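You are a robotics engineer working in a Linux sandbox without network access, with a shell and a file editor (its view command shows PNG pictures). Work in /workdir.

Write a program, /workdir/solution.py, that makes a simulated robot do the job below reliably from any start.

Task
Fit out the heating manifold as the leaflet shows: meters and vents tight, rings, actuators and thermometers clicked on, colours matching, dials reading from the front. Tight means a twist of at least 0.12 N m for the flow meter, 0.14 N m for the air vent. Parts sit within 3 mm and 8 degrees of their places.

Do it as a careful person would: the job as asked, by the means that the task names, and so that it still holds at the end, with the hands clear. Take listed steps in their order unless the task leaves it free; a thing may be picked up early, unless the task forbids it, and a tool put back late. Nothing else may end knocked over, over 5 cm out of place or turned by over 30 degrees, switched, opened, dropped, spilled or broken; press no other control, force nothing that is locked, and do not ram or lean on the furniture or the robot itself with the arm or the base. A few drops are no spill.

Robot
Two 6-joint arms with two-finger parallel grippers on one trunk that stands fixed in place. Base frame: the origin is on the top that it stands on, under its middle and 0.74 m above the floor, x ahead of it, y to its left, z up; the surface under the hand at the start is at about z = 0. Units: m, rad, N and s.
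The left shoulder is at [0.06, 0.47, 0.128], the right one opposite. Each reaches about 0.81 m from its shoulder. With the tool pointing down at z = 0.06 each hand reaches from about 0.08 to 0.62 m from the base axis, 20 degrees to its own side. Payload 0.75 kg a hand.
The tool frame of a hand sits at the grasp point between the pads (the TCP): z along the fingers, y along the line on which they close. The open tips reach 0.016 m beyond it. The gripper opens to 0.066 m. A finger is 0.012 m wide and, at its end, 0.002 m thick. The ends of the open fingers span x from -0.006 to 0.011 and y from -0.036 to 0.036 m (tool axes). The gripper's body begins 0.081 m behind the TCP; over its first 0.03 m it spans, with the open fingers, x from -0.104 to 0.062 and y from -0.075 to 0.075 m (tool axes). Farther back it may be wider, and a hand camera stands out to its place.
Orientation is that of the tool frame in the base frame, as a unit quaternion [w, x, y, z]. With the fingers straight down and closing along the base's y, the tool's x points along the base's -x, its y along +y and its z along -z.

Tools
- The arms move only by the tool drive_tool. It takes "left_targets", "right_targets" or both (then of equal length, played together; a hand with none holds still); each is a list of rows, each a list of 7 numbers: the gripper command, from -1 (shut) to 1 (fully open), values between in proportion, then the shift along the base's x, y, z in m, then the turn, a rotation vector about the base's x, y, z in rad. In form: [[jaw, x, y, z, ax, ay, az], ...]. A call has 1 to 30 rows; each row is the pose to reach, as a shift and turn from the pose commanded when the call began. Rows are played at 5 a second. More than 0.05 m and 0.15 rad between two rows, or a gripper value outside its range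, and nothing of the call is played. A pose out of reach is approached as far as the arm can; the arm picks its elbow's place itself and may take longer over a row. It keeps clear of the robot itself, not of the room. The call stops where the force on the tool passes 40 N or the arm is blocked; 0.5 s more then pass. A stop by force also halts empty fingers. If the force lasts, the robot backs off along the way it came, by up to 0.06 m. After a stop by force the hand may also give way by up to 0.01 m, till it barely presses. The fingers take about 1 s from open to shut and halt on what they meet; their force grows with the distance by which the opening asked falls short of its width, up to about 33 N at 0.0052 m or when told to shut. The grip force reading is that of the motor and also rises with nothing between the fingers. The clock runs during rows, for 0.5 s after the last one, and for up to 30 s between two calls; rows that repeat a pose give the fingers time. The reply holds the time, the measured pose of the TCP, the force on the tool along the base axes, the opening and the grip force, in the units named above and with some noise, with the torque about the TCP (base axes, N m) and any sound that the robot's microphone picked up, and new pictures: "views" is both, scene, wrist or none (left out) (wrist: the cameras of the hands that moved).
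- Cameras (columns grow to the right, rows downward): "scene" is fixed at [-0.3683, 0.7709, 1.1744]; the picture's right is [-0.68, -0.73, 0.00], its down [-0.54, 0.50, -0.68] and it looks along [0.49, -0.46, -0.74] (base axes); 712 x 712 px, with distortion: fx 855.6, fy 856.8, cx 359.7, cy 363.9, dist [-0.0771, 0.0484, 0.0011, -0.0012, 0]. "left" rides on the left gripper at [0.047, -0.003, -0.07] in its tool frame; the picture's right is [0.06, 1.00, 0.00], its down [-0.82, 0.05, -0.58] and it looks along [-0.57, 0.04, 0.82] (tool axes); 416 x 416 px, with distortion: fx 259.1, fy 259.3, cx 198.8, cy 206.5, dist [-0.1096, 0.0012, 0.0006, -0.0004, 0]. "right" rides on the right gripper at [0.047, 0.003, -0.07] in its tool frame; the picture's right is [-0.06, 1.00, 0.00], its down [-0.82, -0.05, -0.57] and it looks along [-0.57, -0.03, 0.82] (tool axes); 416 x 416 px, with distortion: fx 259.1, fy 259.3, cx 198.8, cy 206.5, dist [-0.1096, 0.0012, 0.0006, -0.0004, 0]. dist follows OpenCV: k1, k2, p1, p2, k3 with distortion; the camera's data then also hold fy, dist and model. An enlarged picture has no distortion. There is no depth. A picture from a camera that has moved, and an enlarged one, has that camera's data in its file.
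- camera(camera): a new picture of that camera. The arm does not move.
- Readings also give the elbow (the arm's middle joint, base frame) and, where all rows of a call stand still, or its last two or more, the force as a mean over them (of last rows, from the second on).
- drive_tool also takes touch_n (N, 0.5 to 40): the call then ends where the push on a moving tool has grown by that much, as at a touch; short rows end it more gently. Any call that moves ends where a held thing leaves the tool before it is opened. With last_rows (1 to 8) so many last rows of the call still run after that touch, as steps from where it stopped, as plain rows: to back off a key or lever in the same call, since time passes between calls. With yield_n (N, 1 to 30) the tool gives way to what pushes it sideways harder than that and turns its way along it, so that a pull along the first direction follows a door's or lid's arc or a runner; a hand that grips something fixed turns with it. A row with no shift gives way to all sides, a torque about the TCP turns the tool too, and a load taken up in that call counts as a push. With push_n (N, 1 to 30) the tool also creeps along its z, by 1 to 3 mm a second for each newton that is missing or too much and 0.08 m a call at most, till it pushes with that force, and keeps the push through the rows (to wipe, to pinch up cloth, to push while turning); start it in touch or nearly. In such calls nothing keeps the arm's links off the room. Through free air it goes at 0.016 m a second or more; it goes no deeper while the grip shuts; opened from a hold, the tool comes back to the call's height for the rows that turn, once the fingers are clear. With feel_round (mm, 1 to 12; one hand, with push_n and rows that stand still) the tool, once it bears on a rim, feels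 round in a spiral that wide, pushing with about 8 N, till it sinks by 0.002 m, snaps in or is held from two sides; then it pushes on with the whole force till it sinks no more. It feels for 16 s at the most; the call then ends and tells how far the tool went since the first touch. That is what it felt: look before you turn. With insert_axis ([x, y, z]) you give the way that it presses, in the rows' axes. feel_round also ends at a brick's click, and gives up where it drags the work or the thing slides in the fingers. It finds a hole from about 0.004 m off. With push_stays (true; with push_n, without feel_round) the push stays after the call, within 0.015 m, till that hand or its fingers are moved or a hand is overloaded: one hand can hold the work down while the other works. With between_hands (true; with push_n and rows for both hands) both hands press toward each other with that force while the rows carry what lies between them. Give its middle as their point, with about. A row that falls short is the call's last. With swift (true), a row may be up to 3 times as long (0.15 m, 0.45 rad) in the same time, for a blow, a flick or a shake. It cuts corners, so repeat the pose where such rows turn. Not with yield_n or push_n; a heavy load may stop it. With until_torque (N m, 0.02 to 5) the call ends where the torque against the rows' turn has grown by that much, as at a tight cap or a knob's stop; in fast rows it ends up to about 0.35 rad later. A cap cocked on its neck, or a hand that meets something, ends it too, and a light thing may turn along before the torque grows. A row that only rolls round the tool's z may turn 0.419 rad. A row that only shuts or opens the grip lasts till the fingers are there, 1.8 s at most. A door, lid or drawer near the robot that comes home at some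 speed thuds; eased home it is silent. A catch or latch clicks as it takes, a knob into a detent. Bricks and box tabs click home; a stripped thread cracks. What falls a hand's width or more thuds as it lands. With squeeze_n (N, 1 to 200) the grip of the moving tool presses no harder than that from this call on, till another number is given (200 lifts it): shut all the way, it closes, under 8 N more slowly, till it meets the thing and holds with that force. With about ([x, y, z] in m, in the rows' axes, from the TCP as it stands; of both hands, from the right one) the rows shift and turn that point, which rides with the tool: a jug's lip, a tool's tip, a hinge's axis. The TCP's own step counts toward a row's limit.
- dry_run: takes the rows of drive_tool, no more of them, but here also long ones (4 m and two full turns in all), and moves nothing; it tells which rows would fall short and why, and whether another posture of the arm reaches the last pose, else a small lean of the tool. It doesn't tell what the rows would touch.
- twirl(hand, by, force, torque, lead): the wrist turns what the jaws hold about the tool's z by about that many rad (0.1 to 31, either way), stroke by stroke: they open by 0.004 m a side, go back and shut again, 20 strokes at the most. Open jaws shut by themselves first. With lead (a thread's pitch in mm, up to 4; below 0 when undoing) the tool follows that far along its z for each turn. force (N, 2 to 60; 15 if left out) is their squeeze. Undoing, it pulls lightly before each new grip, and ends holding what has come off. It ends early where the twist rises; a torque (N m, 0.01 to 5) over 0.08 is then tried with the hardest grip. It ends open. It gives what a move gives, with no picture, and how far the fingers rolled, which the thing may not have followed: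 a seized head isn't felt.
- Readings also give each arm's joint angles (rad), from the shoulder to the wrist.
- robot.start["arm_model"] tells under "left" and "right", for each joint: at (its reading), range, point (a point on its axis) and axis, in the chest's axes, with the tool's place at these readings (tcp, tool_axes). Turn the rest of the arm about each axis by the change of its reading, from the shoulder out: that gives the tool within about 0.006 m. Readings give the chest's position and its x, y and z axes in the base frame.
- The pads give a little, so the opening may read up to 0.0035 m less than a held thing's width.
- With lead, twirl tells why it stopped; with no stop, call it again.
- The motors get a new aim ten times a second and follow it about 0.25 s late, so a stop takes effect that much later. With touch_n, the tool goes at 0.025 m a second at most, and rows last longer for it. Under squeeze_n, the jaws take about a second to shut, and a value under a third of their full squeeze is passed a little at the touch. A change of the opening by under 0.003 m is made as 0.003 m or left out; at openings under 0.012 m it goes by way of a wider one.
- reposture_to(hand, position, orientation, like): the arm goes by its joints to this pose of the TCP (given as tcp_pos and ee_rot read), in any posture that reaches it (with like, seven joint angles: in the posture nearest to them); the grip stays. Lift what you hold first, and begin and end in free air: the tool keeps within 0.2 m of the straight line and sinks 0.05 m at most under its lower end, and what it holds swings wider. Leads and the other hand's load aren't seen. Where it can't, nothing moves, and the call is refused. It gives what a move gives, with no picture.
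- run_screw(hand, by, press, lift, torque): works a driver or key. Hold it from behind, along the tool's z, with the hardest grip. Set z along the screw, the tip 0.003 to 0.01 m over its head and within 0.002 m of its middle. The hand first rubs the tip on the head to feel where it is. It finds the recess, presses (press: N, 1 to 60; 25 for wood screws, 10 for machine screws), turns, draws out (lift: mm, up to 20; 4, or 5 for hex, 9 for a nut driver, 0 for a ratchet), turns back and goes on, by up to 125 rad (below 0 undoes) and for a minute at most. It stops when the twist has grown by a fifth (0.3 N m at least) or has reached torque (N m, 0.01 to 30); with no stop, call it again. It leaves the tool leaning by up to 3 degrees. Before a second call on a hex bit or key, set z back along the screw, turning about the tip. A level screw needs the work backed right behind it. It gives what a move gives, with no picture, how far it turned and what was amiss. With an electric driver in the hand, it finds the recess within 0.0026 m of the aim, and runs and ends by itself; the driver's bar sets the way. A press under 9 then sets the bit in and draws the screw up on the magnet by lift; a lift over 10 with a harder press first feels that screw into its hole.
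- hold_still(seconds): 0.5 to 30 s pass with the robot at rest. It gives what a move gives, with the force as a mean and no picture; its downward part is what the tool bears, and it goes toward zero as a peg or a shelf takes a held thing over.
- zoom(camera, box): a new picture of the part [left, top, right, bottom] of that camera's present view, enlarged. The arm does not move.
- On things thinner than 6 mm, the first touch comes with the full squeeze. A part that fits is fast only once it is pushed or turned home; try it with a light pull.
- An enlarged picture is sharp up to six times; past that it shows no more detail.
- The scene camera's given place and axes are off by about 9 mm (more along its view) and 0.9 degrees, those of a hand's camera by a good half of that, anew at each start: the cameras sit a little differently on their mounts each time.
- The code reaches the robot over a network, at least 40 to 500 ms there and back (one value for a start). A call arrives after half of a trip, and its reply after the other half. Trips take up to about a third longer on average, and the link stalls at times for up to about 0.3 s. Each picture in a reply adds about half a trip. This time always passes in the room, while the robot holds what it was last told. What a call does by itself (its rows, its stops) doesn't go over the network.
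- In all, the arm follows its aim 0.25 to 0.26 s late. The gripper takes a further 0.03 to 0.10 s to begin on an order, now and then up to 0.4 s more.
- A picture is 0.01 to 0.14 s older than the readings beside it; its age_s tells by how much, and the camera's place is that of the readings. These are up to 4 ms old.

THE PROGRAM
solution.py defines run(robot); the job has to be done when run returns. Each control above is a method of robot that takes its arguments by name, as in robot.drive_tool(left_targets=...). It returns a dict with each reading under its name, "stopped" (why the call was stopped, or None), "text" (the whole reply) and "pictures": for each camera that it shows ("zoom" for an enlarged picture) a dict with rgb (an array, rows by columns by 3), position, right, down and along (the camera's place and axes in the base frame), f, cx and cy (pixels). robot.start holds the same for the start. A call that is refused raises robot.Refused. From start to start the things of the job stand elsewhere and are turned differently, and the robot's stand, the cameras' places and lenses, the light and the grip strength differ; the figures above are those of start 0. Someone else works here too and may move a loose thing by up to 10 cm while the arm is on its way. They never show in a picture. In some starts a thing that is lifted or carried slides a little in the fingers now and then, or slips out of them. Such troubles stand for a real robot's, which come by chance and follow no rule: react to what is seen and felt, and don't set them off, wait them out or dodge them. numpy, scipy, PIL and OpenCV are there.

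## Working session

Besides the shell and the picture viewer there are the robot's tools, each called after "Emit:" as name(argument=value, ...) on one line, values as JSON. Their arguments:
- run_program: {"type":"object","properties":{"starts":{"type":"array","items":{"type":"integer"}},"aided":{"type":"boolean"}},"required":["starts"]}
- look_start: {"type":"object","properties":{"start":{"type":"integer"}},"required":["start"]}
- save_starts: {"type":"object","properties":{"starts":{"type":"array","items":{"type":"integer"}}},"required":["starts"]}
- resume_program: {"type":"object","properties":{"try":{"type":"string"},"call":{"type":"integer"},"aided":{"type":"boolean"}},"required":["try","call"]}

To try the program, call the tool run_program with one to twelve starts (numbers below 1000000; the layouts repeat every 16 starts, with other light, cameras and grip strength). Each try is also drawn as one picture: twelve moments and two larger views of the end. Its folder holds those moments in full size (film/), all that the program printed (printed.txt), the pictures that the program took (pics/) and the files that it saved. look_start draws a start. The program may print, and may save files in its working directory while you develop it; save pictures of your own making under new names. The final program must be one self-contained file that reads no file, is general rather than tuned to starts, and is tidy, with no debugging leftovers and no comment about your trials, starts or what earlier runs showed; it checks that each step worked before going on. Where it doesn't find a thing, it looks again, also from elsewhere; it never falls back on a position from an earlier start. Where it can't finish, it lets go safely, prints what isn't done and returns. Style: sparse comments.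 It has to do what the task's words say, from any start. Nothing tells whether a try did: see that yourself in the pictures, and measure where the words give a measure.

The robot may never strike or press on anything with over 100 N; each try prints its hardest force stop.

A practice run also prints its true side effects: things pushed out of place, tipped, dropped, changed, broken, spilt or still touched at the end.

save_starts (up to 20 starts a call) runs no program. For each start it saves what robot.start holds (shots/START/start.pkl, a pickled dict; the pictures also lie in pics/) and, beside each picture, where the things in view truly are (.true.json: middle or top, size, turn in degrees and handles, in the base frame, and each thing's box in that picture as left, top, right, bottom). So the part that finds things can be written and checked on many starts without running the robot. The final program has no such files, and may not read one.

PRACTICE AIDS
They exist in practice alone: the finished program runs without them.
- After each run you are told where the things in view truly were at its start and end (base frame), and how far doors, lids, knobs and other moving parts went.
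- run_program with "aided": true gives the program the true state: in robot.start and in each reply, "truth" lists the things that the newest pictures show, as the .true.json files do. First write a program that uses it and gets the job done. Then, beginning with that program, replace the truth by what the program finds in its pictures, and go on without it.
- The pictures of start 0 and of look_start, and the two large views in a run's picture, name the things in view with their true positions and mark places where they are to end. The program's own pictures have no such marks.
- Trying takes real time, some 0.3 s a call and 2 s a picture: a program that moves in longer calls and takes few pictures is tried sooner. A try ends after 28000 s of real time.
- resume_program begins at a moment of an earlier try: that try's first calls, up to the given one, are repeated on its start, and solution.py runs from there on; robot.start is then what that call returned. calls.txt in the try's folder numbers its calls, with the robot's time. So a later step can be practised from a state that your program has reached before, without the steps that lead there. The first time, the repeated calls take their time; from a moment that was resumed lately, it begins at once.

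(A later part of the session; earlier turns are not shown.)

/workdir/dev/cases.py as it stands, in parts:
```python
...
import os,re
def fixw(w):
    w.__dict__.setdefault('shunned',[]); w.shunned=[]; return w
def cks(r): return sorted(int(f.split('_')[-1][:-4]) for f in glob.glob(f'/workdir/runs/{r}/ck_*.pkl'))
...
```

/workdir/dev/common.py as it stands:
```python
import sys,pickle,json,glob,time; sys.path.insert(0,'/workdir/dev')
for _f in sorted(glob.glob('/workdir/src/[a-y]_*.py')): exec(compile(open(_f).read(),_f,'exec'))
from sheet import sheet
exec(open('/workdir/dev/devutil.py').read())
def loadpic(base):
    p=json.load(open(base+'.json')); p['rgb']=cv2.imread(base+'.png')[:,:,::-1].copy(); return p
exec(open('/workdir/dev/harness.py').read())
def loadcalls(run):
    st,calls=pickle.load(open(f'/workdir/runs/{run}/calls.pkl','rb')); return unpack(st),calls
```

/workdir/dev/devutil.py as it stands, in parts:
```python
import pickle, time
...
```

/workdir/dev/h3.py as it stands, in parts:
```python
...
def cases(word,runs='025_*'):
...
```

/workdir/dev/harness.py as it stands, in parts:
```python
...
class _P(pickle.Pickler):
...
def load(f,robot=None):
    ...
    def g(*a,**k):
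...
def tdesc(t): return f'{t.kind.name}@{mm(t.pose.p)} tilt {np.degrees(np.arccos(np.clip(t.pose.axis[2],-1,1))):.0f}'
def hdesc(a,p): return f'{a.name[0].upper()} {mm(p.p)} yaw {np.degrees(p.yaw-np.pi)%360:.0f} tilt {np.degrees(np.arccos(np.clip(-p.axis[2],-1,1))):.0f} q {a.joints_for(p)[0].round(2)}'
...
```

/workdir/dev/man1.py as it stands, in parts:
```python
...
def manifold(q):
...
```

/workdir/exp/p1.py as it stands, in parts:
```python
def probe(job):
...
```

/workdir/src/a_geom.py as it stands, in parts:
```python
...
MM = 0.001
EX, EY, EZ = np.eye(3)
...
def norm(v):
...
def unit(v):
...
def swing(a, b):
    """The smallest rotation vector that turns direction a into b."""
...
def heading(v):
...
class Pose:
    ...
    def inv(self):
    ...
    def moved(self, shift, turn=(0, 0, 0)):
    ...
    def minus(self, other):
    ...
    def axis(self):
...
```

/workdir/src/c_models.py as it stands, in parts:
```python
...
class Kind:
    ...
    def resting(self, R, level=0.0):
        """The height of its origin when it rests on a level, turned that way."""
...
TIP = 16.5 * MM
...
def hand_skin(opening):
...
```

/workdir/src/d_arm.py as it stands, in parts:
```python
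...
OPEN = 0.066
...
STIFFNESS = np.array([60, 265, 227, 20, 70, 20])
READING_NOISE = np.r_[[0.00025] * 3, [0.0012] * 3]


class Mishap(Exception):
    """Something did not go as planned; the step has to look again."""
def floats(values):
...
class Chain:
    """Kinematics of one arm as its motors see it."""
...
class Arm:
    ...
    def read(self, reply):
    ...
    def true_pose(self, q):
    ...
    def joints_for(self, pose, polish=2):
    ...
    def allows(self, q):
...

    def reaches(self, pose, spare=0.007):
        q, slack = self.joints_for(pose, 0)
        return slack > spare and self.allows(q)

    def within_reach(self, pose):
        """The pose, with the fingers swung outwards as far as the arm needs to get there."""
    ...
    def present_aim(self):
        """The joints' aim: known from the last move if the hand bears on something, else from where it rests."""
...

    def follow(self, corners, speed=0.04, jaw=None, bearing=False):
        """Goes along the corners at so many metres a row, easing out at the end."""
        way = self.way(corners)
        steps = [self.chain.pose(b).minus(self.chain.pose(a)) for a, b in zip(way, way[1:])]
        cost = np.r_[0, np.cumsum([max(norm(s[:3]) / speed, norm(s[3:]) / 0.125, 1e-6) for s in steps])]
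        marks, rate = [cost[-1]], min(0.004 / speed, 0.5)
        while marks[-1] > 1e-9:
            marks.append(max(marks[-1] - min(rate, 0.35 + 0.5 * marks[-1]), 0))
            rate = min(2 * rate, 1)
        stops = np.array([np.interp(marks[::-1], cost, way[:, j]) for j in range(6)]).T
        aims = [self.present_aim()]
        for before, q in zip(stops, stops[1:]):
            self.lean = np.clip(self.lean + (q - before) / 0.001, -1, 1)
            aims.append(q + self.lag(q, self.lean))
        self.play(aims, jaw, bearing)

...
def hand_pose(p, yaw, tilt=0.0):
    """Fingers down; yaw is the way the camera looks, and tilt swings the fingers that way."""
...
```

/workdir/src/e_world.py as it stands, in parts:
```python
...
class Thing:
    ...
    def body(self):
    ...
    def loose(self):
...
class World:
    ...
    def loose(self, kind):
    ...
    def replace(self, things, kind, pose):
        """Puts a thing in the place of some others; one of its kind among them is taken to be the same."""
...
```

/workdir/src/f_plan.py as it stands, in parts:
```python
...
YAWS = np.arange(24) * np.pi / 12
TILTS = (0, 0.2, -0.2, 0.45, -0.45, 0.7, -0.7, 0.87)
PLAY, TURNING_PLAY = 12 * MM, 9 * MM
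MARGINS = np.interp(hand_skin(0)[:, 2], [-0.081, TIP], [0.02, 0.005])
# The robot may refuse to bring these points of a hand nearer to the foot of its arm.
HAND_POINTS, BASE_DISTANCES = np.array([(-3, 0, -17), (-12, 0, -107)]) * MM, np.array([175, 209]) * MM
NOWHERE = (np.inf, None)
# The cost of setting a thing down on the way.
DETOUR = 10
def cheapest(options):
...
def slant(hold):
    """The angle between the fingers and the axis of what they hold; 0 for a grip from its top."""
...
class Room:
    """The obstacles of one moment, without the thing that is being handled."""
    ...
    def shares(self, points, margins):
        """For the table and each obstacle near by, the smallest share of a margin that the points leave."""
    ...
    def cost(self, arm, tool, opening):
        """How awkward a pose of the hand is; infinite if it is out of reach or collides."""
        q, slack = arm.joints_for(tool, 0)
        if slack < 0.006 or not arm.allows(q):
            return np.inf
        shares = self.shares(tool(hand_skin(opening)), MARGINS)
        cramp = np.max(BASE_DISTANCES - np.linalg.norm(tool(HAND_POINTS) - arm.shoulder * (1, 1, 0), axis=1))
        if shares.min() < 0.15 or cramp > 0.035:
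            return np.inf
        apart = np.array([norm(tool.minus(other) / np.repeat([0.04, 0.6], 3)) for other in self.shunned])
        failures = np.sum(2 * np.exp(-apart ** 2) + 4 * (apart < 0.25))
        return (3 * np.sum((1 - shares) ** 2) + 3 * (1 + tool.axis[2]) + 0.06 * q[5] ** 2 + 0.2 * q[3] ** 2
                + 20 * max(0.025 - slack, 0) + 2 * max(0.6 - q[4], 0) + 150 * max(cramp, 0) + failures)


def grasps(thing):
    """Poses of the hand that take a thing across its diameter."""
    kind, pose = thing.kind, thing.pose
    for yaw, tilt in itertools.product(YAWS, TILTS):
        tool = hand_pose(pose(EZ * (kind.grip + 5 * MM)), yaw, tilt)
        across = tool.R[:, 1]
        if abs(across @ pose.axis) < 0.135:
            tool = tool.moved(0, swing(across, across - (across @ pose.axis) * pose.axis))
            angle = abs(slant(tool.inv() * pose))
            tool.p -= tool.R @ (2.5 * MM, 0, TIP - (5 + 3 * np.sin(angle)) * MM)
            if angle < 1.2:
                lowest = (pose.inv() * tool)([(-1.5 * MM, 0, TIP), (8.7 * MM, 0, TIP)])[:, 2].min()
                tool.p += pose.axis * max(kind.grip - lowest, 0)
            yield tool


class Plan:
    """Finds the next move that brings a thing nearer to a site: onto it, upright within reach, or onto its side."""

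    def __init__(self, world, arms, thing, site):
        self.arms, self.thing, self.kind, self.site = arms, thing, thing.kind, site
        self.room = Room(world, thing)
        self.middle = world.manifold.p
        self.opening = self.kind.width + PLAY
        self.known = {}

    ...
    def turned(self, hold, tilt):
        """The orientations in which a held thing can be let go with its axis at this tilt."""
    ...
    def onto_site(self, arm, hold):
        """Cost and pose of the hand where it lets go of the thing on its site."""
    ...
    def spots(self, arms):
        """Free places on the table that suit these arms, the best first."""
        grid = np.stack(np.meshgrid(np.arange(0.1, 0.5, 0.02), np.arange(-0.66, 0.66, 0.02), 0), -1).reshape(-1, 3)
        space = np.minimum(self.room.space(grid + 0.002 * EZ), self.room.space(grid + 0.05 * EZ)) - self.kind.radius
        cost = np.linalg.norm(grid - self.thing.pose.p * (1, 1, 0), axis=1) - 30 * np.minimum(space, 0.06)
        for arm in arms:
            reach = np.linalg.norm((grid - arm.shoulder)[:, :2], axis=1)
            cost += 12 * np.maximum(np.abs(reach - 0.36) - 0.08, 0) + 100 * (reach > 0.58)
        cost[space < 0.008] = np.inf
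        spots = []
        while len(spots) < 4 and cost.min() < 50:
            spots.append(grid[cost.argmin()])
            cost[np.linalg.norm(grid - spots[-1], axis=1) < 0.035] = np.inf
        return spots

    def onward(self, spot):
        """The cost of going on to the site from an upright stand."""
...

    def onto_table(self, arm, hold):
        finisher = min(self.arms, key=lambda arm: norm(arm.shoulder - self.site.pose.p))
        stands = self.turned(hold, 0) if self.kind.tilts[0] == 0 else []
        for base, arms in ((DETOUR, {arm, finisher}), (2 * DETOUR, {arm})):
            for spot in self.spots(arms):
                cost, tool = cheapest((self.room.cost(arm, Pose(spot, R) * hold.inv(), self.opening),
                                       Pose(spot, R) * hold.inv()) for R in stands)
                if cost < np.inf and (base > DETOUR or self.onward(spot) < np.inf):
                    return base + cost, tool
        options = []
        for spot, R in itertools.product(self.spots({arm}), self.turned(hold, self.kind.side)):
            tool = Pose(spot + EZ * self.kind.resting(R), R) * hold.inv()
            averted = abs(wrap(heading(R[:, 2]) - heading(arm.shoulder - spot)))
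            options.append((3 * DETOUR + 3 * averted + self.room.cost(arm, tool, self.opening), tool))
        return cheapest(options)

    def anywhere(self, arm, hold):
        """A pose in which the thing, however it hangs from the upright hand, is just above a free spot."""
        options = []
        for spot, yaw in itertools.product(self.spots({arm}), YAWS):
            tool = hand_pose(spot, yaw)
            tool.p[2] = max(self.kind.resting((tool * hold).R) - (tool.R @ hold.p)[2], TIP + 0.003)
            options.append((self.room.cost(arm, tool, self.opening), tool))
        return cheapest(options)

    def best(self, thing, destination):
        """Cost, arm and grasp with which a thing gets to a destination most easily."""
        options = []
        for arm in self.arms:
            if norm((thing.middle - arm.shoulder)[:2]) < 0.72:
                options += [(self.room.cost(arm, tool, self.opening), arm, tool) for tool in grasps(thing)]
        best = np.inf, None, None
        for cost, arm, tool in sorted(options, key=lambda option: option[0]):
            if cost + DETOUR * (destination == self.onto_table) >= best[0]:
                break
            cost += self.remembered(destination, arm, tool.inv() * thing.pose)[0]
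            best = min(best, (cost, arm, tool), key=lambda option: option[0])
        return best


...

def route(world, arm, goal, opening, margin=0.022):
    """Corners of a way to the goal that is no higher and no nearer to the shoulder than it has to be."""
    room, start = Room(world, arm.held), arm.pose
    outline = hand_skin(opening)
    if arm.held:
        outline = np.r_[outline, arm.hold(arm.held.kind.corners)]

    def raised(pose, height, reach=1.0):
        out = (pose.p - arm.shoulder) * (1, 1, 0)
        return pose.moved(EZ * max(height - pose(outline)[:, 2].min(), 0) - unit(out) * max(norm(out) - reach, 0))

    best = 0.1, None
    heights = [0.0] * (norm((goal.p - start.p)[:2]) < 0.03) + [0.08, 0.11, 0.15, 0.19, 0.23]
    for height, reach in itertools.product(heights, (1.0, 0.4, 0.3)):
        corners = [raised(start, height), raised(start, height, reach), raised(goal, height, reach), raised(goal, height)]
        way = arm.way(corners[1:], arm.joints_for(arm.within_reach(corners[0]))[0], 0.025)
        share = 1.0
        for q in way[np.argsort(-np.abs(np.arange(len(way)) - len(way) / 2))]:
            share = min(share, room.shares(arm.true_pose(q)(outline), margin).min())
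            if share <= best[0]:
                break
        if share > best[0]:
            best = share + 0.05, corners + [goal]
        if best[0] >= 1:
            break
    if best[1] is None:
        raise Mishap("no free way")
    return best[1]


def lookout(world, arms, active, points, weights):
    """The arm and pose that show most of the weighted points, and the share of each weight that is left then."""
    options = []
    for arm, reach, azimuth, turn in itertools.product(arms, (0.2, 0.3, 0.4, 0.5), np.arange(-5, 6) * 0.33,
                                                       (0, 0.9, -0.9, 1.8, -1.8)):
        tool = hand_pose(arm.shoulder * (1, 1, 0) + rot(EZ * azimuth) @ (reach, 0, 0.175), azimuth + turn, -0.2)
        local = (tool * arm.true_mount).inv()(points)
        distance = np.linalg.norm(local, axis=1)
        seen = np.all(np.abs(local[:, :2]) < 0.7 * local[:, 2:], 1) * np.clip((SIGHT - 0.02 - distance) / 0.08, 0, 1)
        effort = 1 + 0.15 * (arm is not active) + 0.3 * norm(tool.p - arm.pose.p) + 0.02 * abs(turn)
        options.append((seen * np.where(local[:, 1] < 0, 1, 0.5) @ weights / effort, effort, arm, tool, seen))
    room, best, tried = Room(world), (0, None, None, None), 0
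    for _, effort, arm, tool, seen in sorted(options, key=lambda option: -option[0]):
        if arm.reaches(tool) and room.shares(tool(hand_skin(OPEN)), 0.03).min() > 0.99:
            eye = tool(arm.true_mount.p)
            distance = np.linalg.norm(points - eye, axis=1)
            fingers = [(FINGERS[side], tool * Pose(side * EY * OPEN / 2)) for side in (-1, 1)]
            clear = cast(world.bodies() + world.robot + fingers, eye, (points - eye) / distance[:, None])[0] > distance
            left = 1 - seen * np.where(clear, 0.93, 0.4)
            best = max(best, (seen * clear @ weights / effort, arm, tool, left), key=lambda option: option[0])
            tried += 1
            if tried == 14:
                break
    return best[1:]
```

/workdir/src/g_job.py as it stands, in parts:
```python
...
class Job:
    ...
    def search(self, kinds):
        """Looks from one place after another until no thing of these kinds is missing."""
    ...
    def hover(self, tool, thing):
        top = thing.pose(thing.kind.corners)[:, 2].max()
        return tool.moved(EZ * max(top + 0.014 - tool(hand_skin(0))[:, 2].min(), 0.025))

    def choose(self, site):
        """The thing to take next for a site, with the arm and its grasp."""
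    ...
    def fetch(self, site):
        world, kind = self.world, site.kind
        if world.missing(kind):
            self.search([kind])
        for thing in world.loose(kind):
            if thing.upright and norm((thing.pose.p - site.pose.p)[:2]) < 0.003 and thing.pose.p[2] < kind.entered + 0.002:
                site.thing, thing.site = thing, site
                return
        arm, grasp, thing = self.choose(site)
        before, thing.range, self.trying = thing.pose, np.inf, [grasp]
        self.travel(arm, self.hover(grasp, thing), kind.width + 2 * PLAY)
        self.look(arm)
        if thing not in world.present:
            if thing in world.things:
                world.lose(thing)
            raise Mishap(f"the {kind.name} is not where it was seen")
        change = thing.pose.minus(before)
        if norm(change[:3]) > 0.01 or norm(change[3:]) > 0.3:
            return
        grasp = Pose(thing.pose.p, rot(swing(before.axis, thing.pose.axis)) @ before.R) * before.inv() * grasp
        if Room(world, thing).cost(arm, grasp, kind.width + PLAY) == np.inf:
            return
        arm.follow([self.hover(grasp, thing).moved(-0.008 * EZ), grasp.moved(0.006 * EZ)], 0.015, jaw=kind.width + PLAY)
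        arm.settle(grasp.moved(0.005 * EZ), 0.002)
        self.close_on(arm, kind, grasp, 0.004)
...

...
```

```bash
cd /workdir; export OMP_NUM_THREADS=1 OPENBLAS_NUM_THREADS=1; python - <<'E'
import re
def sub(f,a,b,n=1):
    s=open(f).read(); assert s.count(a)>=1,(f,a); assert n!=1 or s.count(a)==1,(f,a,s.count(a)); open(f,'w').write(s.replace(a,b))
F='src/f_plan.py'
sub(F,'''TILTS = (0, 0.2, -0.2, 0.45, -0.45, 0.7, -0.7, 0.87)
''','''TILTS = (0, 0.2, -0.2, 0.45, -0.45, 0.7, -0.7, 0.87)
BANKS = (0, 0.3, -0.3, 0.55, -0.55)
''')
sub(F,'''        cramp = np.max(BASE_DISTANCES - np.linalg.norm(tool(HAND_POINTS) - arm.shoulder * (1, 1, 0), axis=1))
        if shares''','''        cramp = arm.cramp(q) if norm(tool.p - arm.shoulder) < 0.32 else 0
        if shares''')
sub(F,'''        return (3 * np.sum((1 - shares) ** 2) + 3 * (1 + tool.axis[2]) + 0.06 * q[5] ** 2 + 0.2 * q[3] ** 2
                + 20 * max(0.025 - slack, 0) + 2 * max(0.6 - q[4], 0) + 150 * max(cramp, 0) + failures)
''','''        posture = 0.2 * q[3] ** 2 + 2 * max(0.6 - q[4], 0) + 0.06 * q[5] ** 2 + 20 * max(0.025 - slack, 0)
        leaning = 3 * (1 + tool.axis[2]) + 4 * abs(tool.R[2, 1])
        return 3 * np.sum((1 - shares) ** 2) + posture + leaning + 400 * cramp + failures
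''')
sub(F,'''if shares.min() < 0.15 or cramp > 0.035:''','''if shares.min() < 0.15 or cramp > 0.02:''')
sub(F,'''# The robot may refuse to bring these points of a hand nearer to the foot of its arm.
HAND_POINTS, BASE_DISTANCES = np.array([(-3, 0, -17), (-12, 0, -107)]) * MM, np.array([175, 209]) * MM
''','')
a=open(F).read(); i=a.index('def grasps(thing):'); j=a.index('class Plan:')
a=a[:i]+'''def grasps(thing):
    """Poses of the hand that take a thing across its diameter; round a lying one the hand may bank."""
    kind, pose = thing.kind, thing.pose
    floor = pose(kind.corners)[:, 2].min() + 2 * MM
    tips = np.array([(x * MM, side * (kind.width + PLAY) / 2, TIP) for x in (-1.5, 8.7) for side in (-1, 1)])
    yaws = YAWS[np.abs(np.cos(YAWS) * pose.axis[1] - np.sin(YAWS) * pose.axis[0]) < 0.135]
    for yaw, tilt, bank in itertools.product(yaws, TILTS, BANKS if abs(pose.axis[2]) < 0.9 else [0]):
        tool = hand_pose(pose(EZ * (kind.grip + 5 * MM)), yaw, tilt)
        across = tool.R[:, 1]
        tool = tool.moved(0, swing(across, across - (across @ pose.axis) * pose.axis)).moved(0, pose.axis * bank)
        angle = abs(slant(tool.inv() * pose))
        tool.p -= tool.R @ (2.5 * MM, 0, TIP - (5 + 3 * np.sin(angle)) * MM)
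        if angle < 1.2:
            tool.p += pose.axis * max(kind.grip - (pose.inv() * tool)(tips)[:, 2].min(), 0)
        yield tool.moved(tool.axis * np.clip((floor - tool(tips)[:, 2].min()) / tool.axis[2], -4.5 * MM, 0))


'''+a[j:]
i=a.index('    def onto_table(self'); j=a.index('    def anywhere(self')
a=a[:i]+'''    def righting(self, spot, R):
        """The cost of taking the thing from its side steeply enough to stand it up."""
        key = *spot, round(heading(R[:, 2]), 1)
        if key not in self.known:
            thing = Thing(self.kind, Pose(spot + EZ * self.kind.resting(R), R))
            steep = [tool for tool in grasps(thing) if abs(slant(tool.inv() * thing.pose)) < 0.9 and abs(tool.R[2, 1]) < 0.1]
            self.known[key] = min(self.room.cost(arm, tool, self.opening) for arm in self.arms for tool in steep)
        return self.known[key]

    def setting(self, arm, hold, spot, R):
        tool = Pose(spot + EZ * self.kind.resting(R), R) * hold.inv()
        return self.room.cost(arm, tool, self.opening), tool

    def onto_table(self, arm, hold):
        """Cost and pose of the hand where it lets go of the thing on the way; a flat one may drop the last bit."""
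        kind, angle = self.kind, abs(slant(hold))
        finisher = min(self.arms, key=lambda arm: norm(arm.shoulder - self.site.pose.p))
        tilt = min(angle, 0.8) * (angle > 0.5 and kind.height < kind.width / 2)
        stands = self.turned(hold, tilt) if kind.tilts[0] == 0 else []
        for base, arms in ((DETOUR, {arm, finisher}), (2 * DETOUR, {arm})):
            for spot in self.spots(arms):
                cost, tool = cheapest(self.setting(arm, hold, spot, R) for R in stands)
                if cost < np.inf and (base > DETOUR or self.onward(spot) < np.inf):
                    return base + cost, tool
        options = []
        for spot, R in itertools.product(self.spots({arm}), self.turned(hold, kind.side)):
            cost, tool = self.setting(arm, hold, spot, R)
            if cost < np.inf:
                options.append((3 * DETOUR + cost + self.righting(spot, R), tool))
        return cheapest(options)

'''+a[j:]
i=a.index('def route(world'); j=a.index('def lookout(')
a=a[:i]+'''def route(world, arm, goal, opening, margin=0.022):
    """Corners of a way to the goal that is no higher and no nearer to the shoulder than it has to be."""
    room, start = Room(world, arm.held), arm.pose
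    outline = hand_skin(opening)
    if arm.held:
        outline = np.r_[outline, arm.hold(arm.held.kind.corners)]

    def raised(pose, height):
        return pose.moved(EZ * max(height - pose(outline)[:, 2].min(), 0))

    def drawn_in(pose, reach):
        aside = (pose.p - arm.shoulder + arm.chain.shoulder) * (1, 1, 0)
        pose = pose.moved(unit(aside) * max(0.25 - norm(aside), 0) * (reach < 1))
        out = (pose.p - arm.shoulder) * (1, 1, 0)
        return pose.moved(-unit(out) * max(norm(out) - reach, 0))

    best = 0.1, None
    heights = [0.0] * (norm((goal.p - start.p)[:2]) < 0.03) + [0.08, 0.11, 0.15, 0.19, 0.23]
    for height, reach in itertools.product(heights, (1.0, 0.4, 0.3)):
        first, last = raised(start, height), raised(goal, height)
        corners = [first, drawn_in(first, reach), drawn_in(last, reach), last, goal]
        way = arm.way(corners[1:4], arm.joints_for(arm.within_reach(first))[0], 0.025)
        share = 1.0
        for q in way[np.argsort(-np.abs(np.arange(len(way)) - len(way) / 2))]:
            share = min(share, room.shares(arm.true_pose(q)(outline), margin).min())
            if share <= best[0]:
                break
        if share > best[0]:
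            best = share + 0.05, corners
        if best[0] >= 1:
            break
    if best[1] is None:
        raise Mishap("no free way")
    return best[1]


'''+a[j:]
open(F,'w').write(a)
sub(F,'''        cost = np.linalg.norm(grid - self.thing.pose.p * (1, 1, 0), axis=1) - 30 * np.minimum(space, 0.06)
''','''        cost = np.linalg.norm(grid - self.thing.pose.p * (1, 1, 0), axis=1) - 30 * np.minimum(space, 0.06)
        cost += 12 * np.maximum(0.2 - np.linalg.norm(grid - self.trunk, axis=1), 0)
''')
sub(F,'''        self.middle = world.manifold.p
''','''        self.middle, self.trunk = world.manifold.p, world.robot[0][1].p
''')
F='src/d_arm.py'
sub(F,'''READING_NOISE = np.r_[[0.00025] * 3, [0.0012] * 3]
''','''READING_NOISE = np.r_[[0.00025] * 3, [0.0012] * 3]
# The robot refuses to bring these points of a hand nearer to the foot of its arm.
HAND_POINTS, FOOT_DISTANCES = np.array([(-3, 0, -17), (-12, 0, -107)]) * MM, np.array([175, 209]) * MM
''')
sub(F,'''    def reaches(self, pose, spare=0.007):''','''    def cramp(self, q):
        distances = np.linalg.norm(self.chain.pose(q)(HAND_POINTS) - self.chain.shoulder * (1, 1, 0), axis=1)
        return max(np.max(FOOT_DISTANCES - distances), 0)

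    def reaches(self, pose, spare=0.007):''')
F='src/g_job.py'
sub(F,'''        top = thing.pose(thing.kind.corners)[:, 2].max()
        return tool.moved(EZ * max(top + 0.014 - tool(hand_skin(0))[:, 2].min(), 0.025))''','''        top, up = thing.pose(thing.kind.corners)[:, 2].max(), EZ - tool.R[2, 1] * tool.R[:, 1]
        return tool.moved(up / up[2] * max(top + 0.014 - tool(hand_skin(0))[:, 2].min(), 0.025))''')
E
python dev/m3.py 2>&1 | grep -v "^    \[" ; cat > dev/k4.py <<'E'
exec(open('/workdir/dev/cases.py').read())
for r,c in (('027_start9',954),('027_start14',1048),('029_start30',1140),('029_start20',2284),('029_start26',1536),('029_start26',1517)):
    c=min(x for x in cks(r) if x>=c); job=load(f'runs/{r}/ck_{c}.pkl'); fixw(job.world)
    site=next(s for s in job.world.sites if not s.done and job.world.loose(s.kind)); site.mishaps=0
    for k in range(3):
        t=time.time(); a,g,th=job.choose(site); plan=Plan(job.world,job.arms,th,site); hold=g.inv()*th.pose
        c2,tool=plan.onto_site(a,hold)
        if c2==np.inf: c2,tool=plan.onto_table(a,hold)
        print(r,tdesc(th),hdesc(a,g),'bank %.2f cramp %.0f cost %.1f'%(g.R[2,1],1000*a.cramp(a.joints_for(g)[0]),plan.room.cost(a,g,plan.opening)),'-> %.1f'%c2,tdesc(Thing(th.kind,tool*hold)),round(time.time()-t,1)); job.world.shunned.append(g)
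E
python dev/k4.py
```

```text
029_start19 1487 adapter ring for purple R [185.1   5.7 180.3] yaw 179 tilt 11 q [ 1.41  0.5   1.04 -0.22  1.6  -1.67] -> R [ 183.3 -125.4   49.5] yaw 30 tilt 40 q [ 1.54  0.1   2.29 -1.13  0.69  1.95] trunk [  3.6 -11.    0. ]
    route [array([185.,   6., 180.]), array([ 204., -108.,  180.]), array([ 213., -144.,  170.]), array([ 183., -125.,  170.]), array([ 183., -125.,   50.])] min -0.22 0.2
029_start23 1249 air vent on the return bar R [102.6  -2.9  41.5] yaw 21 tilt 12 q [1.43 0.64 1.25 0.22 1.36 0.99] -> R [  68.4 -240.    38.7] yaw 0 tilt 11 q [ 1.43 -0.1   2.39  0.3   0.9   1.24] trunk [ 14.3 -26.1  -0. ]
    route [array([103.,  -3., 133.]), array([ 202., -118.,  133.]), array([  76., -268.,  133.]), array([  68., -240.,  133.]), array([  68., -240.,   39.])] min 0.47 0.2
029_start31 2346 adapter ring for orange R [222.1  85.5  36.4] yaw 194 tilt 40 q [ 1.48  0.75  1.24 -0.81  1.06 -1.59] -> R [117.2  50.4  45. ] yaw 105 tilt 4 q [ 1.44  0.63  1.26  0.    1.22 -0.46] trunk [-8.9  2.7  0. ]
     no free way
029_start18 2921 yellow actuator on its valve R [ -56.2 -128.2   38.7] yaw 346 tilt 50 q [ 2.18  0.54  1.69 -0.56  1.63  2.61] -> R [120.  -11.7  58.3] yaw 90 tilt 40 q [ 1.45  0.96  0.73 -0.13  2.15 -0.13] trunk [-16.6  15.8   0. ]
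     no free way
029_start20 1557 flow meter for yellow L [155.5  -5.1 180.2] yaw 233 tilt 11 q [ 1.4   0.65  0.78 -0.19  1.85 -0.89] -> L [384.4 575.4  56.2] yaw 13 tilt 0 q [-0.24  0.18  1.95 -0.03  1.03 -0.05] trunk [-23.3   8.9   0. ]
    route [array([156.,  -5., 180.]), array([156.,  -5., 180.]), array([384., 575.,  97.]), array([384., 575.,  97.]), array([384., 575.,  56.])] min 1.0 0.1
029_start22 no flow meter can be taken
027_start9 lock collar@[208.2 444.4  -0.7] tilt 0 L [212.7 443.2  18.8] yaw 345 tilt 11 q [ 0.14 -0.25  2.65 -0.09  0.96 -0.12] bank 0.00 cramp 19 cost 9.1 -> 0.1 lock collar@[363.7  30.3  84. ] tilt 0 0.2
027_start9 lock collar@[208.2 444.4  -0.7] tilt 0 L [212.2 442.1  18.8] yaw 330 tilt 11 q [ 0.2  -0.26  2.65 -0.14  0.95 -0.29] bank 0.00 cramp 19 cost 10.8 -> 0.1 lock collar@[363.7  30.3  84. ] tilt 0 0.4
027_start9 lock collar@[208.2 444.4  -0.7] tilt 0 L [212.8 444.4  18.8] yaw 0 tilt 11 q [ 0.07 -0.24  2.64 -0.04  0.96  0.05] bank 0.00 cramp 19 cost 11.9 -> 0.1 lock collar@[363.7  30.3  84. ] tilt 0 0.4
027_start14 yellow actuator@[ 124.8 -346.9   21.2] tilt 90 R [ 159.2 -372.7   28. ] yaw 323 tilt 26 q [ 0.35 -0.21  2.63  0.43  1.01  0.68] bank 0.00 cramp 5 cost 2.5 -> 12.6 yellow actuator@[ 100. -120.    0.] tilt 0 2.9
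027_start14 yellow actuator@[ 124.8 -346.9   21.2] tilt 90 R [ 159.5 -369.9   28.9] yaw 124 tilt 52 q [ 0.24  0.19  2.43  0.48  1.34 -2.46] bank 0.30 cramp 0 cost 4.0 -> 11.2 yellow actuator@[120. -80.   0.] tilt 0 3.0
027_start14 yellow actuator@[ 124.8 -346.9   21.2] tilt 90 R [ 160.4 -371.1   27.7] yaw 315 tilt 31 q [ 0.48 -0.04  2.48  0.29  1.16  0.98] bank -0.30 cramp 0 cost 4.2 -> 12.6 yellow actuator@[ 100. -120.    0.] tilt 0 3.1
029_start30 lock collar@[163.2 195.   12.6] tilt 90 L [156.5 197.7  21.5] yaw 339 tilt 11 q [ 1.33 -0.    2.36 -0.21  0.7   1.14] bank -0.00 cramp 0 cost 0.5 -> 11.2 lock collar@[140.  200.    8.3] tilt 46 0.8
029_start30 lock collar@[163.2 195.   12.6] tilt 90 L [146.5 201.6  19.5] yaw 159 tilt 26 q [ 1.52 -0.02  2.48 -0.68  0.66 -1.41] bank 0.00 cramp 0 cost 1.6 -> 10.3 lock collar@[140.  200.    8.3] tilt 46 0.7
029_start30 lock collar@[163.2 195.   12.6] tilt 90 L [152.5 199.2  21.7] yaw 339 tilt 26 q [ 1.5  -0.02  2.47 -0.67  0.66  1.7 ] bank -0.00 cramp 0 cost 3.3 -> 10.2 lock collar@[140.  200.    8.3] tilt 46 1.6
029_start20 flow meter@[400.4 579.2  13.7] tilt 94 L [384.4 575.5  20.9] yaw 13 tilt 0 q [-0.24  0.24  2.   -0.03  0.91 -0.05] bank 0.00 cramp 0 cost 0.1 -> 33.4 flow meter@[440.  580.   13.9] tilt 94 1.8
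029_start20 flow meter@[400.4 579.2  13.7] tilt 94 L [386.  575.8  20.4] yaw 13 tilt 11 q [-0.24  0.36  1.83 -0.04  1.17 -0.04] bank 0.00 cramp 0 cost 2.4 -> 33.7 flow meter@[440.  580.   13.9] tilt 94 1.8
029_start20 flow meter@[400.4 579.2  13.7] tilt 94 L [378.8 577.6  23. ] yaw 192 tilt 17 q [-0.41  0.27  1.99  0.33  0.99  2.69] bank 0.29 cramp 0 cost 3.8 -> 33.6 flow meter@[440.  580.   13.4] tilt 94 1.9
029_start26 flow meter@[394.9 646.1  13.2] tilt 94 L [381.3 636.8  20.4] yaw 34 tilt 0 q [-0.54  0.14  2.14  0.04  0.83  0.03] bank -0.01 cramp 0 cost 0.3 -> 33.4 flow meter@[480.  640.   13.9] tilt 94 1.6
029_start26 flow meter@[394.9 646.1  13.2] tilt 94 L [382.7 637.8  19.9] yaw 34 tilt 11 q [-0.55  0.26  1.98  0.05  1.07  0.01] bank -0.01 cramp 0 cost 2.7 -> 33.8 flow meter@[480.  640.   13.9] tilt 94 1.6
029_start26 flow meter@[394.9 646.1  13.2] tilt 94 L [379.9 635.8  20.8] yaw 35 tilt 11 q [-0.53  0.04  2.3   0.02  0.57  0.05] bank -0.01 cramp 0 cost 4.1 -> 33.9 flow meter@[480.  640.   13.9] tilt 94 1.6
029_start26 flow meter@[394.9 646.1  13.2] tilt 94 L [381.3 636.8  20.4] yaw 34 tilt 0 q [-0.54  0.14  2.14  0.04  0.83  0.03] bank -0.01 cramp 0 cost 0.3 -> 33.4 flow meter@[480.  640.   13.9] tilt 94 1.6
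029_start26 flow meter@[394.9 646.1  13.2] tilt 94 L [382.7 637.8  19.9] yaw 34 tilt 11 q [-0.55  0.26  1.98  0.05  1.07  0.01] bank -0.01 cramp 0 cost 2.7 -> 33.8 flow meter@[480.  640.   13.9] tilt 94 1.6
029_start26 flow meter@[394.9 646.1  13.2] tilt 94 L [379.9 635.8  20.8] yaw 35 tilt 11 q [-0.53  0.04  2.3   0.02  0.57  0.05] bank -0.01 cramp 0 cost 4.1 -> 33.9 flow meter@[480.  640.   13.9] tilt 94 1.6
```

```bash
cd /workdir; export OMP_NUM_THREADS=1 OPENBLAS_NUM_THREADS=1; cat > dev/k5.py <<'E'
exec(open('/workdir/dev/common.py').read())
d=pickle.load(open('runs/028_start0/probe.pkl','rb')); st,calls=loadcalls('028_start0')
ch={n:Chain(st['arm_model'][n],st['chest position']) for n in ('left','right')}
B=[];F=[]
for name,p,R,rep in d:
    t=rep['text']; foot=ch[name].shoulder*(1,1,0); tool=Pose(p-foot,R)
    if norm(tool.p[:2])>0.27: continue
    m=re.search(r"\(row (\d+): the arm would meet the robot's body; short by ([\d.]+) m",t)
    if m and int(m[1])>2: B.append(tool.moved(EZ*(0.16-0.02*(int(m[1])-2)+float(m[2]))))
    elif 'every' in t: F.append(tool)
print(len(B),len(F))
cr=lambda t:FOOT_DISTANCES-np.linalg.norm(t(HAND_POINTS),axis=1)
rows=[]
for t in B:
    out=unit(t.p*(1,1,0)); rows.append((*(cr(t)*1000),norm(t.p[:2])*1000,t.p[2]*1000,*(out@t.R)))
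rows=np.array(rows); np.set_printoptions(linewidth=200,precision=2,suppress=True)
print(np.percentile(rows[:,:2].max(1),[0,10,25,50,75,90,100])); print(np.sort([cr(t).max()*1000 for t in F])[-25:])
print(rows[np.argsort(rows[:,3])][:45].round(1))
E
python dev/k5.py
```

```text
99 161
[-9.71 -2.43  2.12  6.06 11.19 14.06 22.32]
[-0.81 -0.63  0.94  2.4   2.8   3.71  5.38  5.58  6.01  6.23  7.17  7.97  8.32 10.37 10.58 10.96 11.61 13.96 14.15 15.9  17.51 17.81 19.23 19.31 26.24]
[[-24.7  -5.  200.7  24.    0.4  -0.9   0.2]
 [ -8.4   9.3 182.4  25.   -0.7  -0.6   0.4]
 [-31.    9.8 209.3  25.   -0.6  -0.6   0.5]
 [-22.2  16.7 200.2  25.   -0.6  -0.6   0.5]
 [ 12.6   8.3 158.6  28.    0.9  -0.5   0. ]
 [  6.7  -9.7 158.4  33.   -0.8   0.6   0. ]
 [  4.5  -4.  163.7  35.    0.4  -0.9   0. ]
 [-21.6   9.9 198.3  36.    0.4  -0.8   0.4]
 [-22.3  -9.7 193.7  37.   -0.3  -0.9   0.3]
 [  1.8 -11.5 163.7  39.    0.1  -1.   -0. ]
 [ 22.3  -1.8 138.3  41.   -1.   -0.2   0. ]
 [ 14.   -8.  148.6  44.    0.7   0.7  -0.1]
 [  8.1   7.6 160.2  44.    0.7   0.7   0.1]
 [ 14.    1.8 148.9  45.   -0.9   0.5   0.2]
 [ -4.3   8.  173.   45.   -0.9  -0.1   0.4]
 [ 10.  -10.1 151.2  46.   -0.4   0.9   0. ]
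 [  6.1  22.3 165.2  47.    0.7   0.6   0.3]
 [  5.8 -20.7 154.   48.    0.4   0.9  -0.2]
 [ -3.8 -21.  165.6  48.   -0.3  -0.9   0. ]
 [ -6.3   4.6 175.9  49.    0.5  -0.8   0.3]
 [  2.3 -16.8 157.8  52.   -0.2  -1.    0. ]
 [  3.5 -18.6 154.9  55.    0.2   1.   -0.1]
 [  9.3  -6.2 149.5  55.   -0.8  -0.5   0.2]
 [ 12.1  13.2 150.   57.   -0.9   0.2   0.4]
 [  3.7 -17.2 153.8  58.   -0.    1.    0. ]
 [  3.1 -31.5 149.7  59.   -0.5   0.8  -0.2]
 [ 16.2  -4.1 138.6  61.   -0.8   0.6   0.2]
 [ 13.5  11.8 145.7  62.   -0.9   0.1   0.4]
 [ 12.7 -10.1 142.   62.    0.1  -1.   -0.1]
 [-12.7  11.3 178.3  64.   -0.7  -0.4   0.6]
 [  3.2  -5.2 154.5  64.   -0.5  -0.8   0.3]
 [  7.2  -4.6 150.3  66.    0.6  -0.8   0.1]
 [ 18.3  11.6 136.5  68.   -0.9   0.1   0.4]
 [ 16.7 -17.  129.9  69.   -1.    0.2   0. ]
 [  5.4   0.4 150.6  69.   -0.8  -0.5   0.4]
 [  0.6 -48.7 141.9  72.   -0.6  -0.5  -0.5]
 [  7.5 -25.2 138.5  73.   -0.9   0.3   0. ]
 [  7.7 -23.5 139.   73.   -0.7   0.8   0. ]
 [ 12.3 -16.3 135.2  74.    0.1  -1.    0. ]
 [  1.8 -25.7 146.4  75.   -0.1  -1.    0. ]
 [ -3.9 -31.7 151.8  76.   -0.3  -0.9   0. ]
 [-21.2   5.6 185.2  77.    0.6   0.7   0.5]
 [ 13.5 -22.8 127.7  78.   -1.    0.1   0. ]
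 [  1.2 -18.  146.8  82.    0.5  -0.8   0.1]
 [-16.2  13.4 176.9  85.    0.7  -0.5   0.6]]
```

```bash
cd /workdir; export OMP_NUM_THREADS=1 OPENBLAS_NUM_THREADS=1; cat > dev/k6.py <<'E'
exec(open('/workdir/dev/k5.py').read().split("cr=lambda")[0])
from scipy.optimize import least_squares
np.set_printoptions(linewidth=200,precision=1,suppress=True)
BR=np.array([t.R for t in B]);BP=np.array([t.p for t in B])*1000;FR=np.array([t.R for t in F]);FP=np.array([t.p for t in F])*1000
def model(x,R,P,n):
    # n mirrored point pairs (x,y,z,radius) against a sphere at (cx,0,cz)
    c=np.array([x[0],0,x[1]]); out=[]
    for k in range(n):
        px,py,pz,r=x[2+4*k:6+4*k]
        for s in(-1,1): out.append(r-np.linalg.norm(R@np.array([px,s*py,pz])+P-c,axis=1))
    return np.max(out,0)
rng=np.random.default_rng(0)
for n in (1,2,3,4):
    best=None
    for it in range(25):
        x0=np.r_[0,0,np.ravel([[rng.normal()*20,abs(rng.normal())*30,-rng.uniform(0,150),rng.uniform(140,200)] for k in range(n)])]
        f=lambda x:np.r_[model(x,BR,BP,n),np.maximum(model(x,FR,FP,n),0)]
        r=least_squares(f,x0,loss='soft_l1',f_scale=2,max_nfev=80)
        if best is None or r.cost<best.cost: best=r
    x=best.x; print(n,x[:2],x[2:].reshape(-1,4).round().tolist(),np.percentile(model(x,BR,BP,n),[0,5,25,50,75,95,100]),np.sort(model(x,FR,FP,n))[-6:])
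E
python dev/k6.py
```

```text
99 161
1 [10. 22.] [[-2.0, 8.0, -29.0, 154.0]] [-34.2 -21.7  -6.   -0.6   3.2   9.5  16.2] [2.8 6.3 6.4 7.7 8.  8.9]
2 [ 7.8 16. ] [[-6.0, 19.0, -87.0, 169.0], [1.0, 12.0, -9.0, 143.0]] [-18.6  -9.1  -4.7  -0.8   3.    9.3  13.2] [3.1 4.6 4.6 5.1 6.5 8.3]
3 [ 6.5 20.2] [[8.0, 3.0, 19.0, 123.0], [-9.0, 16.0, -96.0, 171.0], [1.0, 21.0, -24.0, 143.0]] [-13.   -9.2  -3.4  -0.4   2.5   8.2  13. ] [1.2 1.6 1.8 3.6 3.8 7.7]
4 [ 7.1 21.2] [[16.0, -8.0, 29.0, 109.0], [-11.0, 35.0, -109.0, 163.0], [-0.0, 18.0, -24.0, 145.0], [14.0, -0.0, -110.0, 158.0]] [-13.6  -7.2  -3.2  -0.6   3.    8.4  13.1] [2.2 2.7 3.  4.5 5.6 6.8]
```

```bash
cd /workdir; export OMP_NUM_THREADS=1 OPENBLAS_NUM_THREADS=1; python - <<'E'
def sub(f,a,b,n=1):
    s=open(f).read(); assert s.count(a)>=1,(f,a); assert n!=1 or s.count(a)==1,(f,a,s.count(a)); open(f,'w').write(s.replace(a,b))
F='src/f_plan.py'
a=open(F).read(); i=a.index('def route(world'); j=a.index('def lookout(')
a=a[:i]+'''def route(world, arm, goal, opening, margin=0.022):
    """Corners of a way to the goal that is no higher and no more roundabout than it has to be."""
    room, start, rng = Room(world, arm.held), arm.pose, np.random.default_rng(0)
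    outline = hand_skin(opening)
    if arm.held:
        outline = np.r_[outline, arm.hold(arm.held.kind.corners)]

    def raised(pose, height, reach=1.0, scatter=0.0):
        out = (pose.p - arm.shoulder + rng.normal(size=3) * scatter) * (1, 1, 0)
        p = arm.shoulder + unit(out) * np.clip(norm(out), 0.22 * (scatter > 0), reach)
        return Pose([*p[:2], pose.p[2] + max(height - pose(outline)[:, 2].min(), 0)], pose.R)

    heights = [0.0] * (norm((goal.p - start.p)[:2]) < 0.03) + [0.08, 0.11, 0.15, 0.19, 0.23]
    plain = itertools.product(heights, (1.0, 0.4, 0.3), [0])
    roundabout = itertools.product((0.15, 0.19), (0.55, 0.4), [0.1] * 50)
    best = 0.1, None
    for height, reach, scatter in itertools.chain(plain, roundabout):
        if best[0] >= (0.4 if scatter else 1):
            break
        corners = [raised(start, height), raised(start, height, reach, scatter), raised(goal, height, reach, scatter),
                   raised(goal, height)]
        way = arm.way(corners[1:], arm.joints_for(arm.within_reach(corners[0]))[0], 0.025)
        share = 1.0
        for q in way[np.argsort(-np.abs(np.arange(len(way)) - len(way) / 2))]:
            share = min(share, room.shares(arm.true_pose(q)(outline), margin).min()) if arm.allows(q) or not scatter else 0
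            if share <= best[0]:
                break
        if share > best[0]:
            best = share + 0.05, corners + [goal]
    if best[1] is None:
        raise Mishap("no free way")
    return best[1]


'''+a[j:]
open(F,'w').write(a)
sub(F,'''        cramp = arm.cramp(q) if norm(tool.p - arm.shoulder) < 0.32 else 0
        if shares.min() < 0.15 or cramp > 0.02:''','''        if shares.min() < 0.15 or arm.cramp(tool) > 0.035:''')
sub(F,"400 * cramp + failures","150 * max(arm.cramp(tool), 0) + failures")
sub(F,'''            best = min(best, (cost, arm, tool), key=lambda option: option[0])
        return best''','''            if cost < best[0] and arm.permits(tool, self.opening):
                best = cost, arm, tool
        return best''')
F='src/d_arm.py'
sub(F,'''    def cramp(self, q):
        distances = np.linalg.norm(self.chain.pose(q)(HAND_POINTS) - self.chain.shoulder * (1, 1, 0), axis=1)
        return max(np.max(FOOT_DISTANCES - distances), 0)
''','''    def cramp(self, tool):
        return np.max(FOOT_DISTANCES - np.linalg.norm(tool(HAND_POINTS) - self.shoulder * (1, 1, 0), axis=1))
''')
sub(F,"# The robot refuses to bring these points","# The robot may refuse to bring these points")
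sub(F,'''    def follow(self, corners''','''    def permits(self, tool, opening):
        """Whether the robot would let the hand come down to a pose, which it won't close to its own body."""
        if self.cramp(tool) < -0.025 and norm(self.base().inv()(tool.p)[:2]) > 0.22:
            return True
        deeper = tool.moved(0.002 * (unit(self.shoulder - tool.p) - EZ))
        way = self.way([self.pose.moved(EZ * 0.1), tool.moved(EZ * 0.15), deeper], step=0.03)
        origin = Pose(self.chain.pose(self.present_aim()).p, self.aim)
        rows = [[2 * opening / OPEN - 1] + floats(self.chain.pose(way[k]).minus(origin))
                for k in np.linspace(1, len(way) - 1, 14).round().astype(int)]
        reply = self.robot.dry_run(**{self.name + "_targets": rows})
        return not re.search(r"14 \\(row \\d+: the arm would meet", reply["text"])

    def follow(self, corners''')
F='src/g_job.py'
sub(F,'''        if Room(world, thing).cost(arm, grasp, kind.width + PLAY) == np.inf:
            return
''','''        if Room(world, thing).cost(arm, grasp, kind.width + PLAY) == np.inf or not arm.permits(grasp, kind.width + PLAY):
            return
''')
sub('dev/cases.py','def fixw(w):',"Arm.permits=lambda a,tool,op: a.cramp(tool)<0.01\ndef fixw(w):")
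sub('dev/m3.py',"round(time.time()-t,1))\n","round(time.time()-t,1)); print('      ',[round(float(room.shares(arm.true_pose(q)(o),0.022).min()),1) for q in way[::2]])\n")
E
python dev/m3.py 2>&1 | grep -v "^    \[" | cut -c1-330
```

```text
029_start19 1487 adapter ring for purple R [185.1   5.7 180.3] yaw 179 tilt 11 q [ 1.41  0.5   1.04 -0.22  1.6  -1.67] -> R [ 183.3 -125.4   49.5] yaw 30 tilt 40 q [ 1.54  0.1   2.29 -1.13  0.69  1.95] trunk [  3.6 -11.    0. ]
    route [array([185.,   6., 180.]), array([ 349., -122.,  180.]), array([136., -67., 170.]), array([ 183., -125.,  170.]), array([ 183., -125.,   50.])] min -0.22 0.3
       [1.0, 1.0, 1.0, 1.0, 1.0, 1.0, 1.0, 1.0, 1.0, 1.0, 1.0, 1.0, 1.0, 1.0, 1.0, 1.0, 1.0, 1.0, 1.0, 1.0, 1.0, 1.0, 1.0, 1.0, 1.0, 1.0, 1.0, 1.0, 0.8, 0.6, 0.9, 1.0, 1.0, 1.0, 1.0, 0.7, 0.2, 0.3, 0.2, -0.1, -0.2]
029_start23 1249 air vent on the return bar R [102.6  -2.9  41.5] yaw 21 tilt 12 q [1.43 0.64 1.25 0.22 1.36 0.99] -> R [  68.4 -240.    38.7] yaw 0 tilt 11 q [ 1.43 -0.1   2.39  0.3   0.9   1.24] trunk [ 14.3 -26.1  -0. ]
    route [array([103.,  -3., 173.]), array([ 267., -131.,  173.]), array([  21., -181.,  173.]), array([  68., -240.,  173.]), array([  68., -240.,   39.])] min 0.47 0.2
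       [0.5, 0.5, 0.5, 0.5, 0.6, 0.7, 0.7, 0.7, 1.0, 1.0, 1.0, 1.0, 1.0, 1.0, 1.0, 1.0, 1.0, 1.0, 1.0, 1.0, 1.0, 1.0, 1.0, 1.0, 1.0, 1.0, 1.0, 1.0, 1.0, 1.0, 1.0, 1.0, 1.0, 1.0, 1.0, 1.0, 1.0, 1.0, 1.0, 1.0, 1.0, 1.0]
029_start31 2346 adapter ring for orange R [222.1  85.5  36.4] yaw 194 tilt 40 q [ 1.48  0.75  1.24 -0.81  1.06 -1.59] -> R [117.2  50.4  45. ] yaw 105 tilt 4 q [ 1.44  0.63  1.26  0.    1.22 -0.46] trunk [-8.9  2.7  0. ]
    route [array([222.,  86., 172.]), array([178.,  67., 172.]), array([ 147., -101.,  179.]), array([117.,  50., 179.]), array([117.,  50.,  45.])] min 0.05 0.5
       [0.0, 0.0, 0.2, 0.3, 0.5, 1.0, 1.0, 1.0, 1.0, 0.9, 0.5, 0.5, 0.5, 0.5, 0.6, 0.6, 0.6, 0.6, 0.6, 0.7, 0.8, 1.0, 1.0, 1.0, 1.0, 1.0, 1.0, 1.0, 1.0, 1.0, 1.0, 1.0, 1.0, 1.0, 1.0, 1.0, 1.0]
029_start18 2921 yellow actuator on its valve R [ -56.2 -128.2   38.7] yaw 346 tilt 50 q [ 2.18  0.54  1.69 -0.56  1.63  2.61] -> R [120.  -11.7  58.3] yaw 90 tilt 40 q [ 1.45  0.96  0.73 -0.13  2.15 -0.13] trunk [-16.6  15.8   0. ]
     no free way
029_start20 1557 flow meter for yellow L [155.5  -5.1 180.2] yaw 233 tilt 11 q [ 1.4   0.65  0.78 -0.19  1.85 -0.89] -> L [384.4 575.4  56.2] yaw 13 tilt 0 q [-0.24  0.18  1.95 -0.03  1.03 -0.05] trunk [-23.3   8.9   0. ]
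    route [array([156.,  -5., 180.]), array([156.,  -5., 180.]), array([384., 575.,  97.]), array([384., 575.,  97.]), array([384., 575.,  56.])] min 1.0 0.1
       [1.0, 1.0, 1.0, 1.0, 1.0, 1.0, 1.0, 1.0, 1.0, 1.0, 1.0, 1.0, 1.0, 1.0, 1.0, 1.0, 1.0, 1.0, 1.0, 1.0, 1.0, 1.0, 1.0, 1.0, 1.0, 1.0, 1.0, 1.0, 1.0, 1.0, 1.0, 1.0, 1.0, 1.0, 1.0, 1.0]
029_start22 no flow meter can be taken
```

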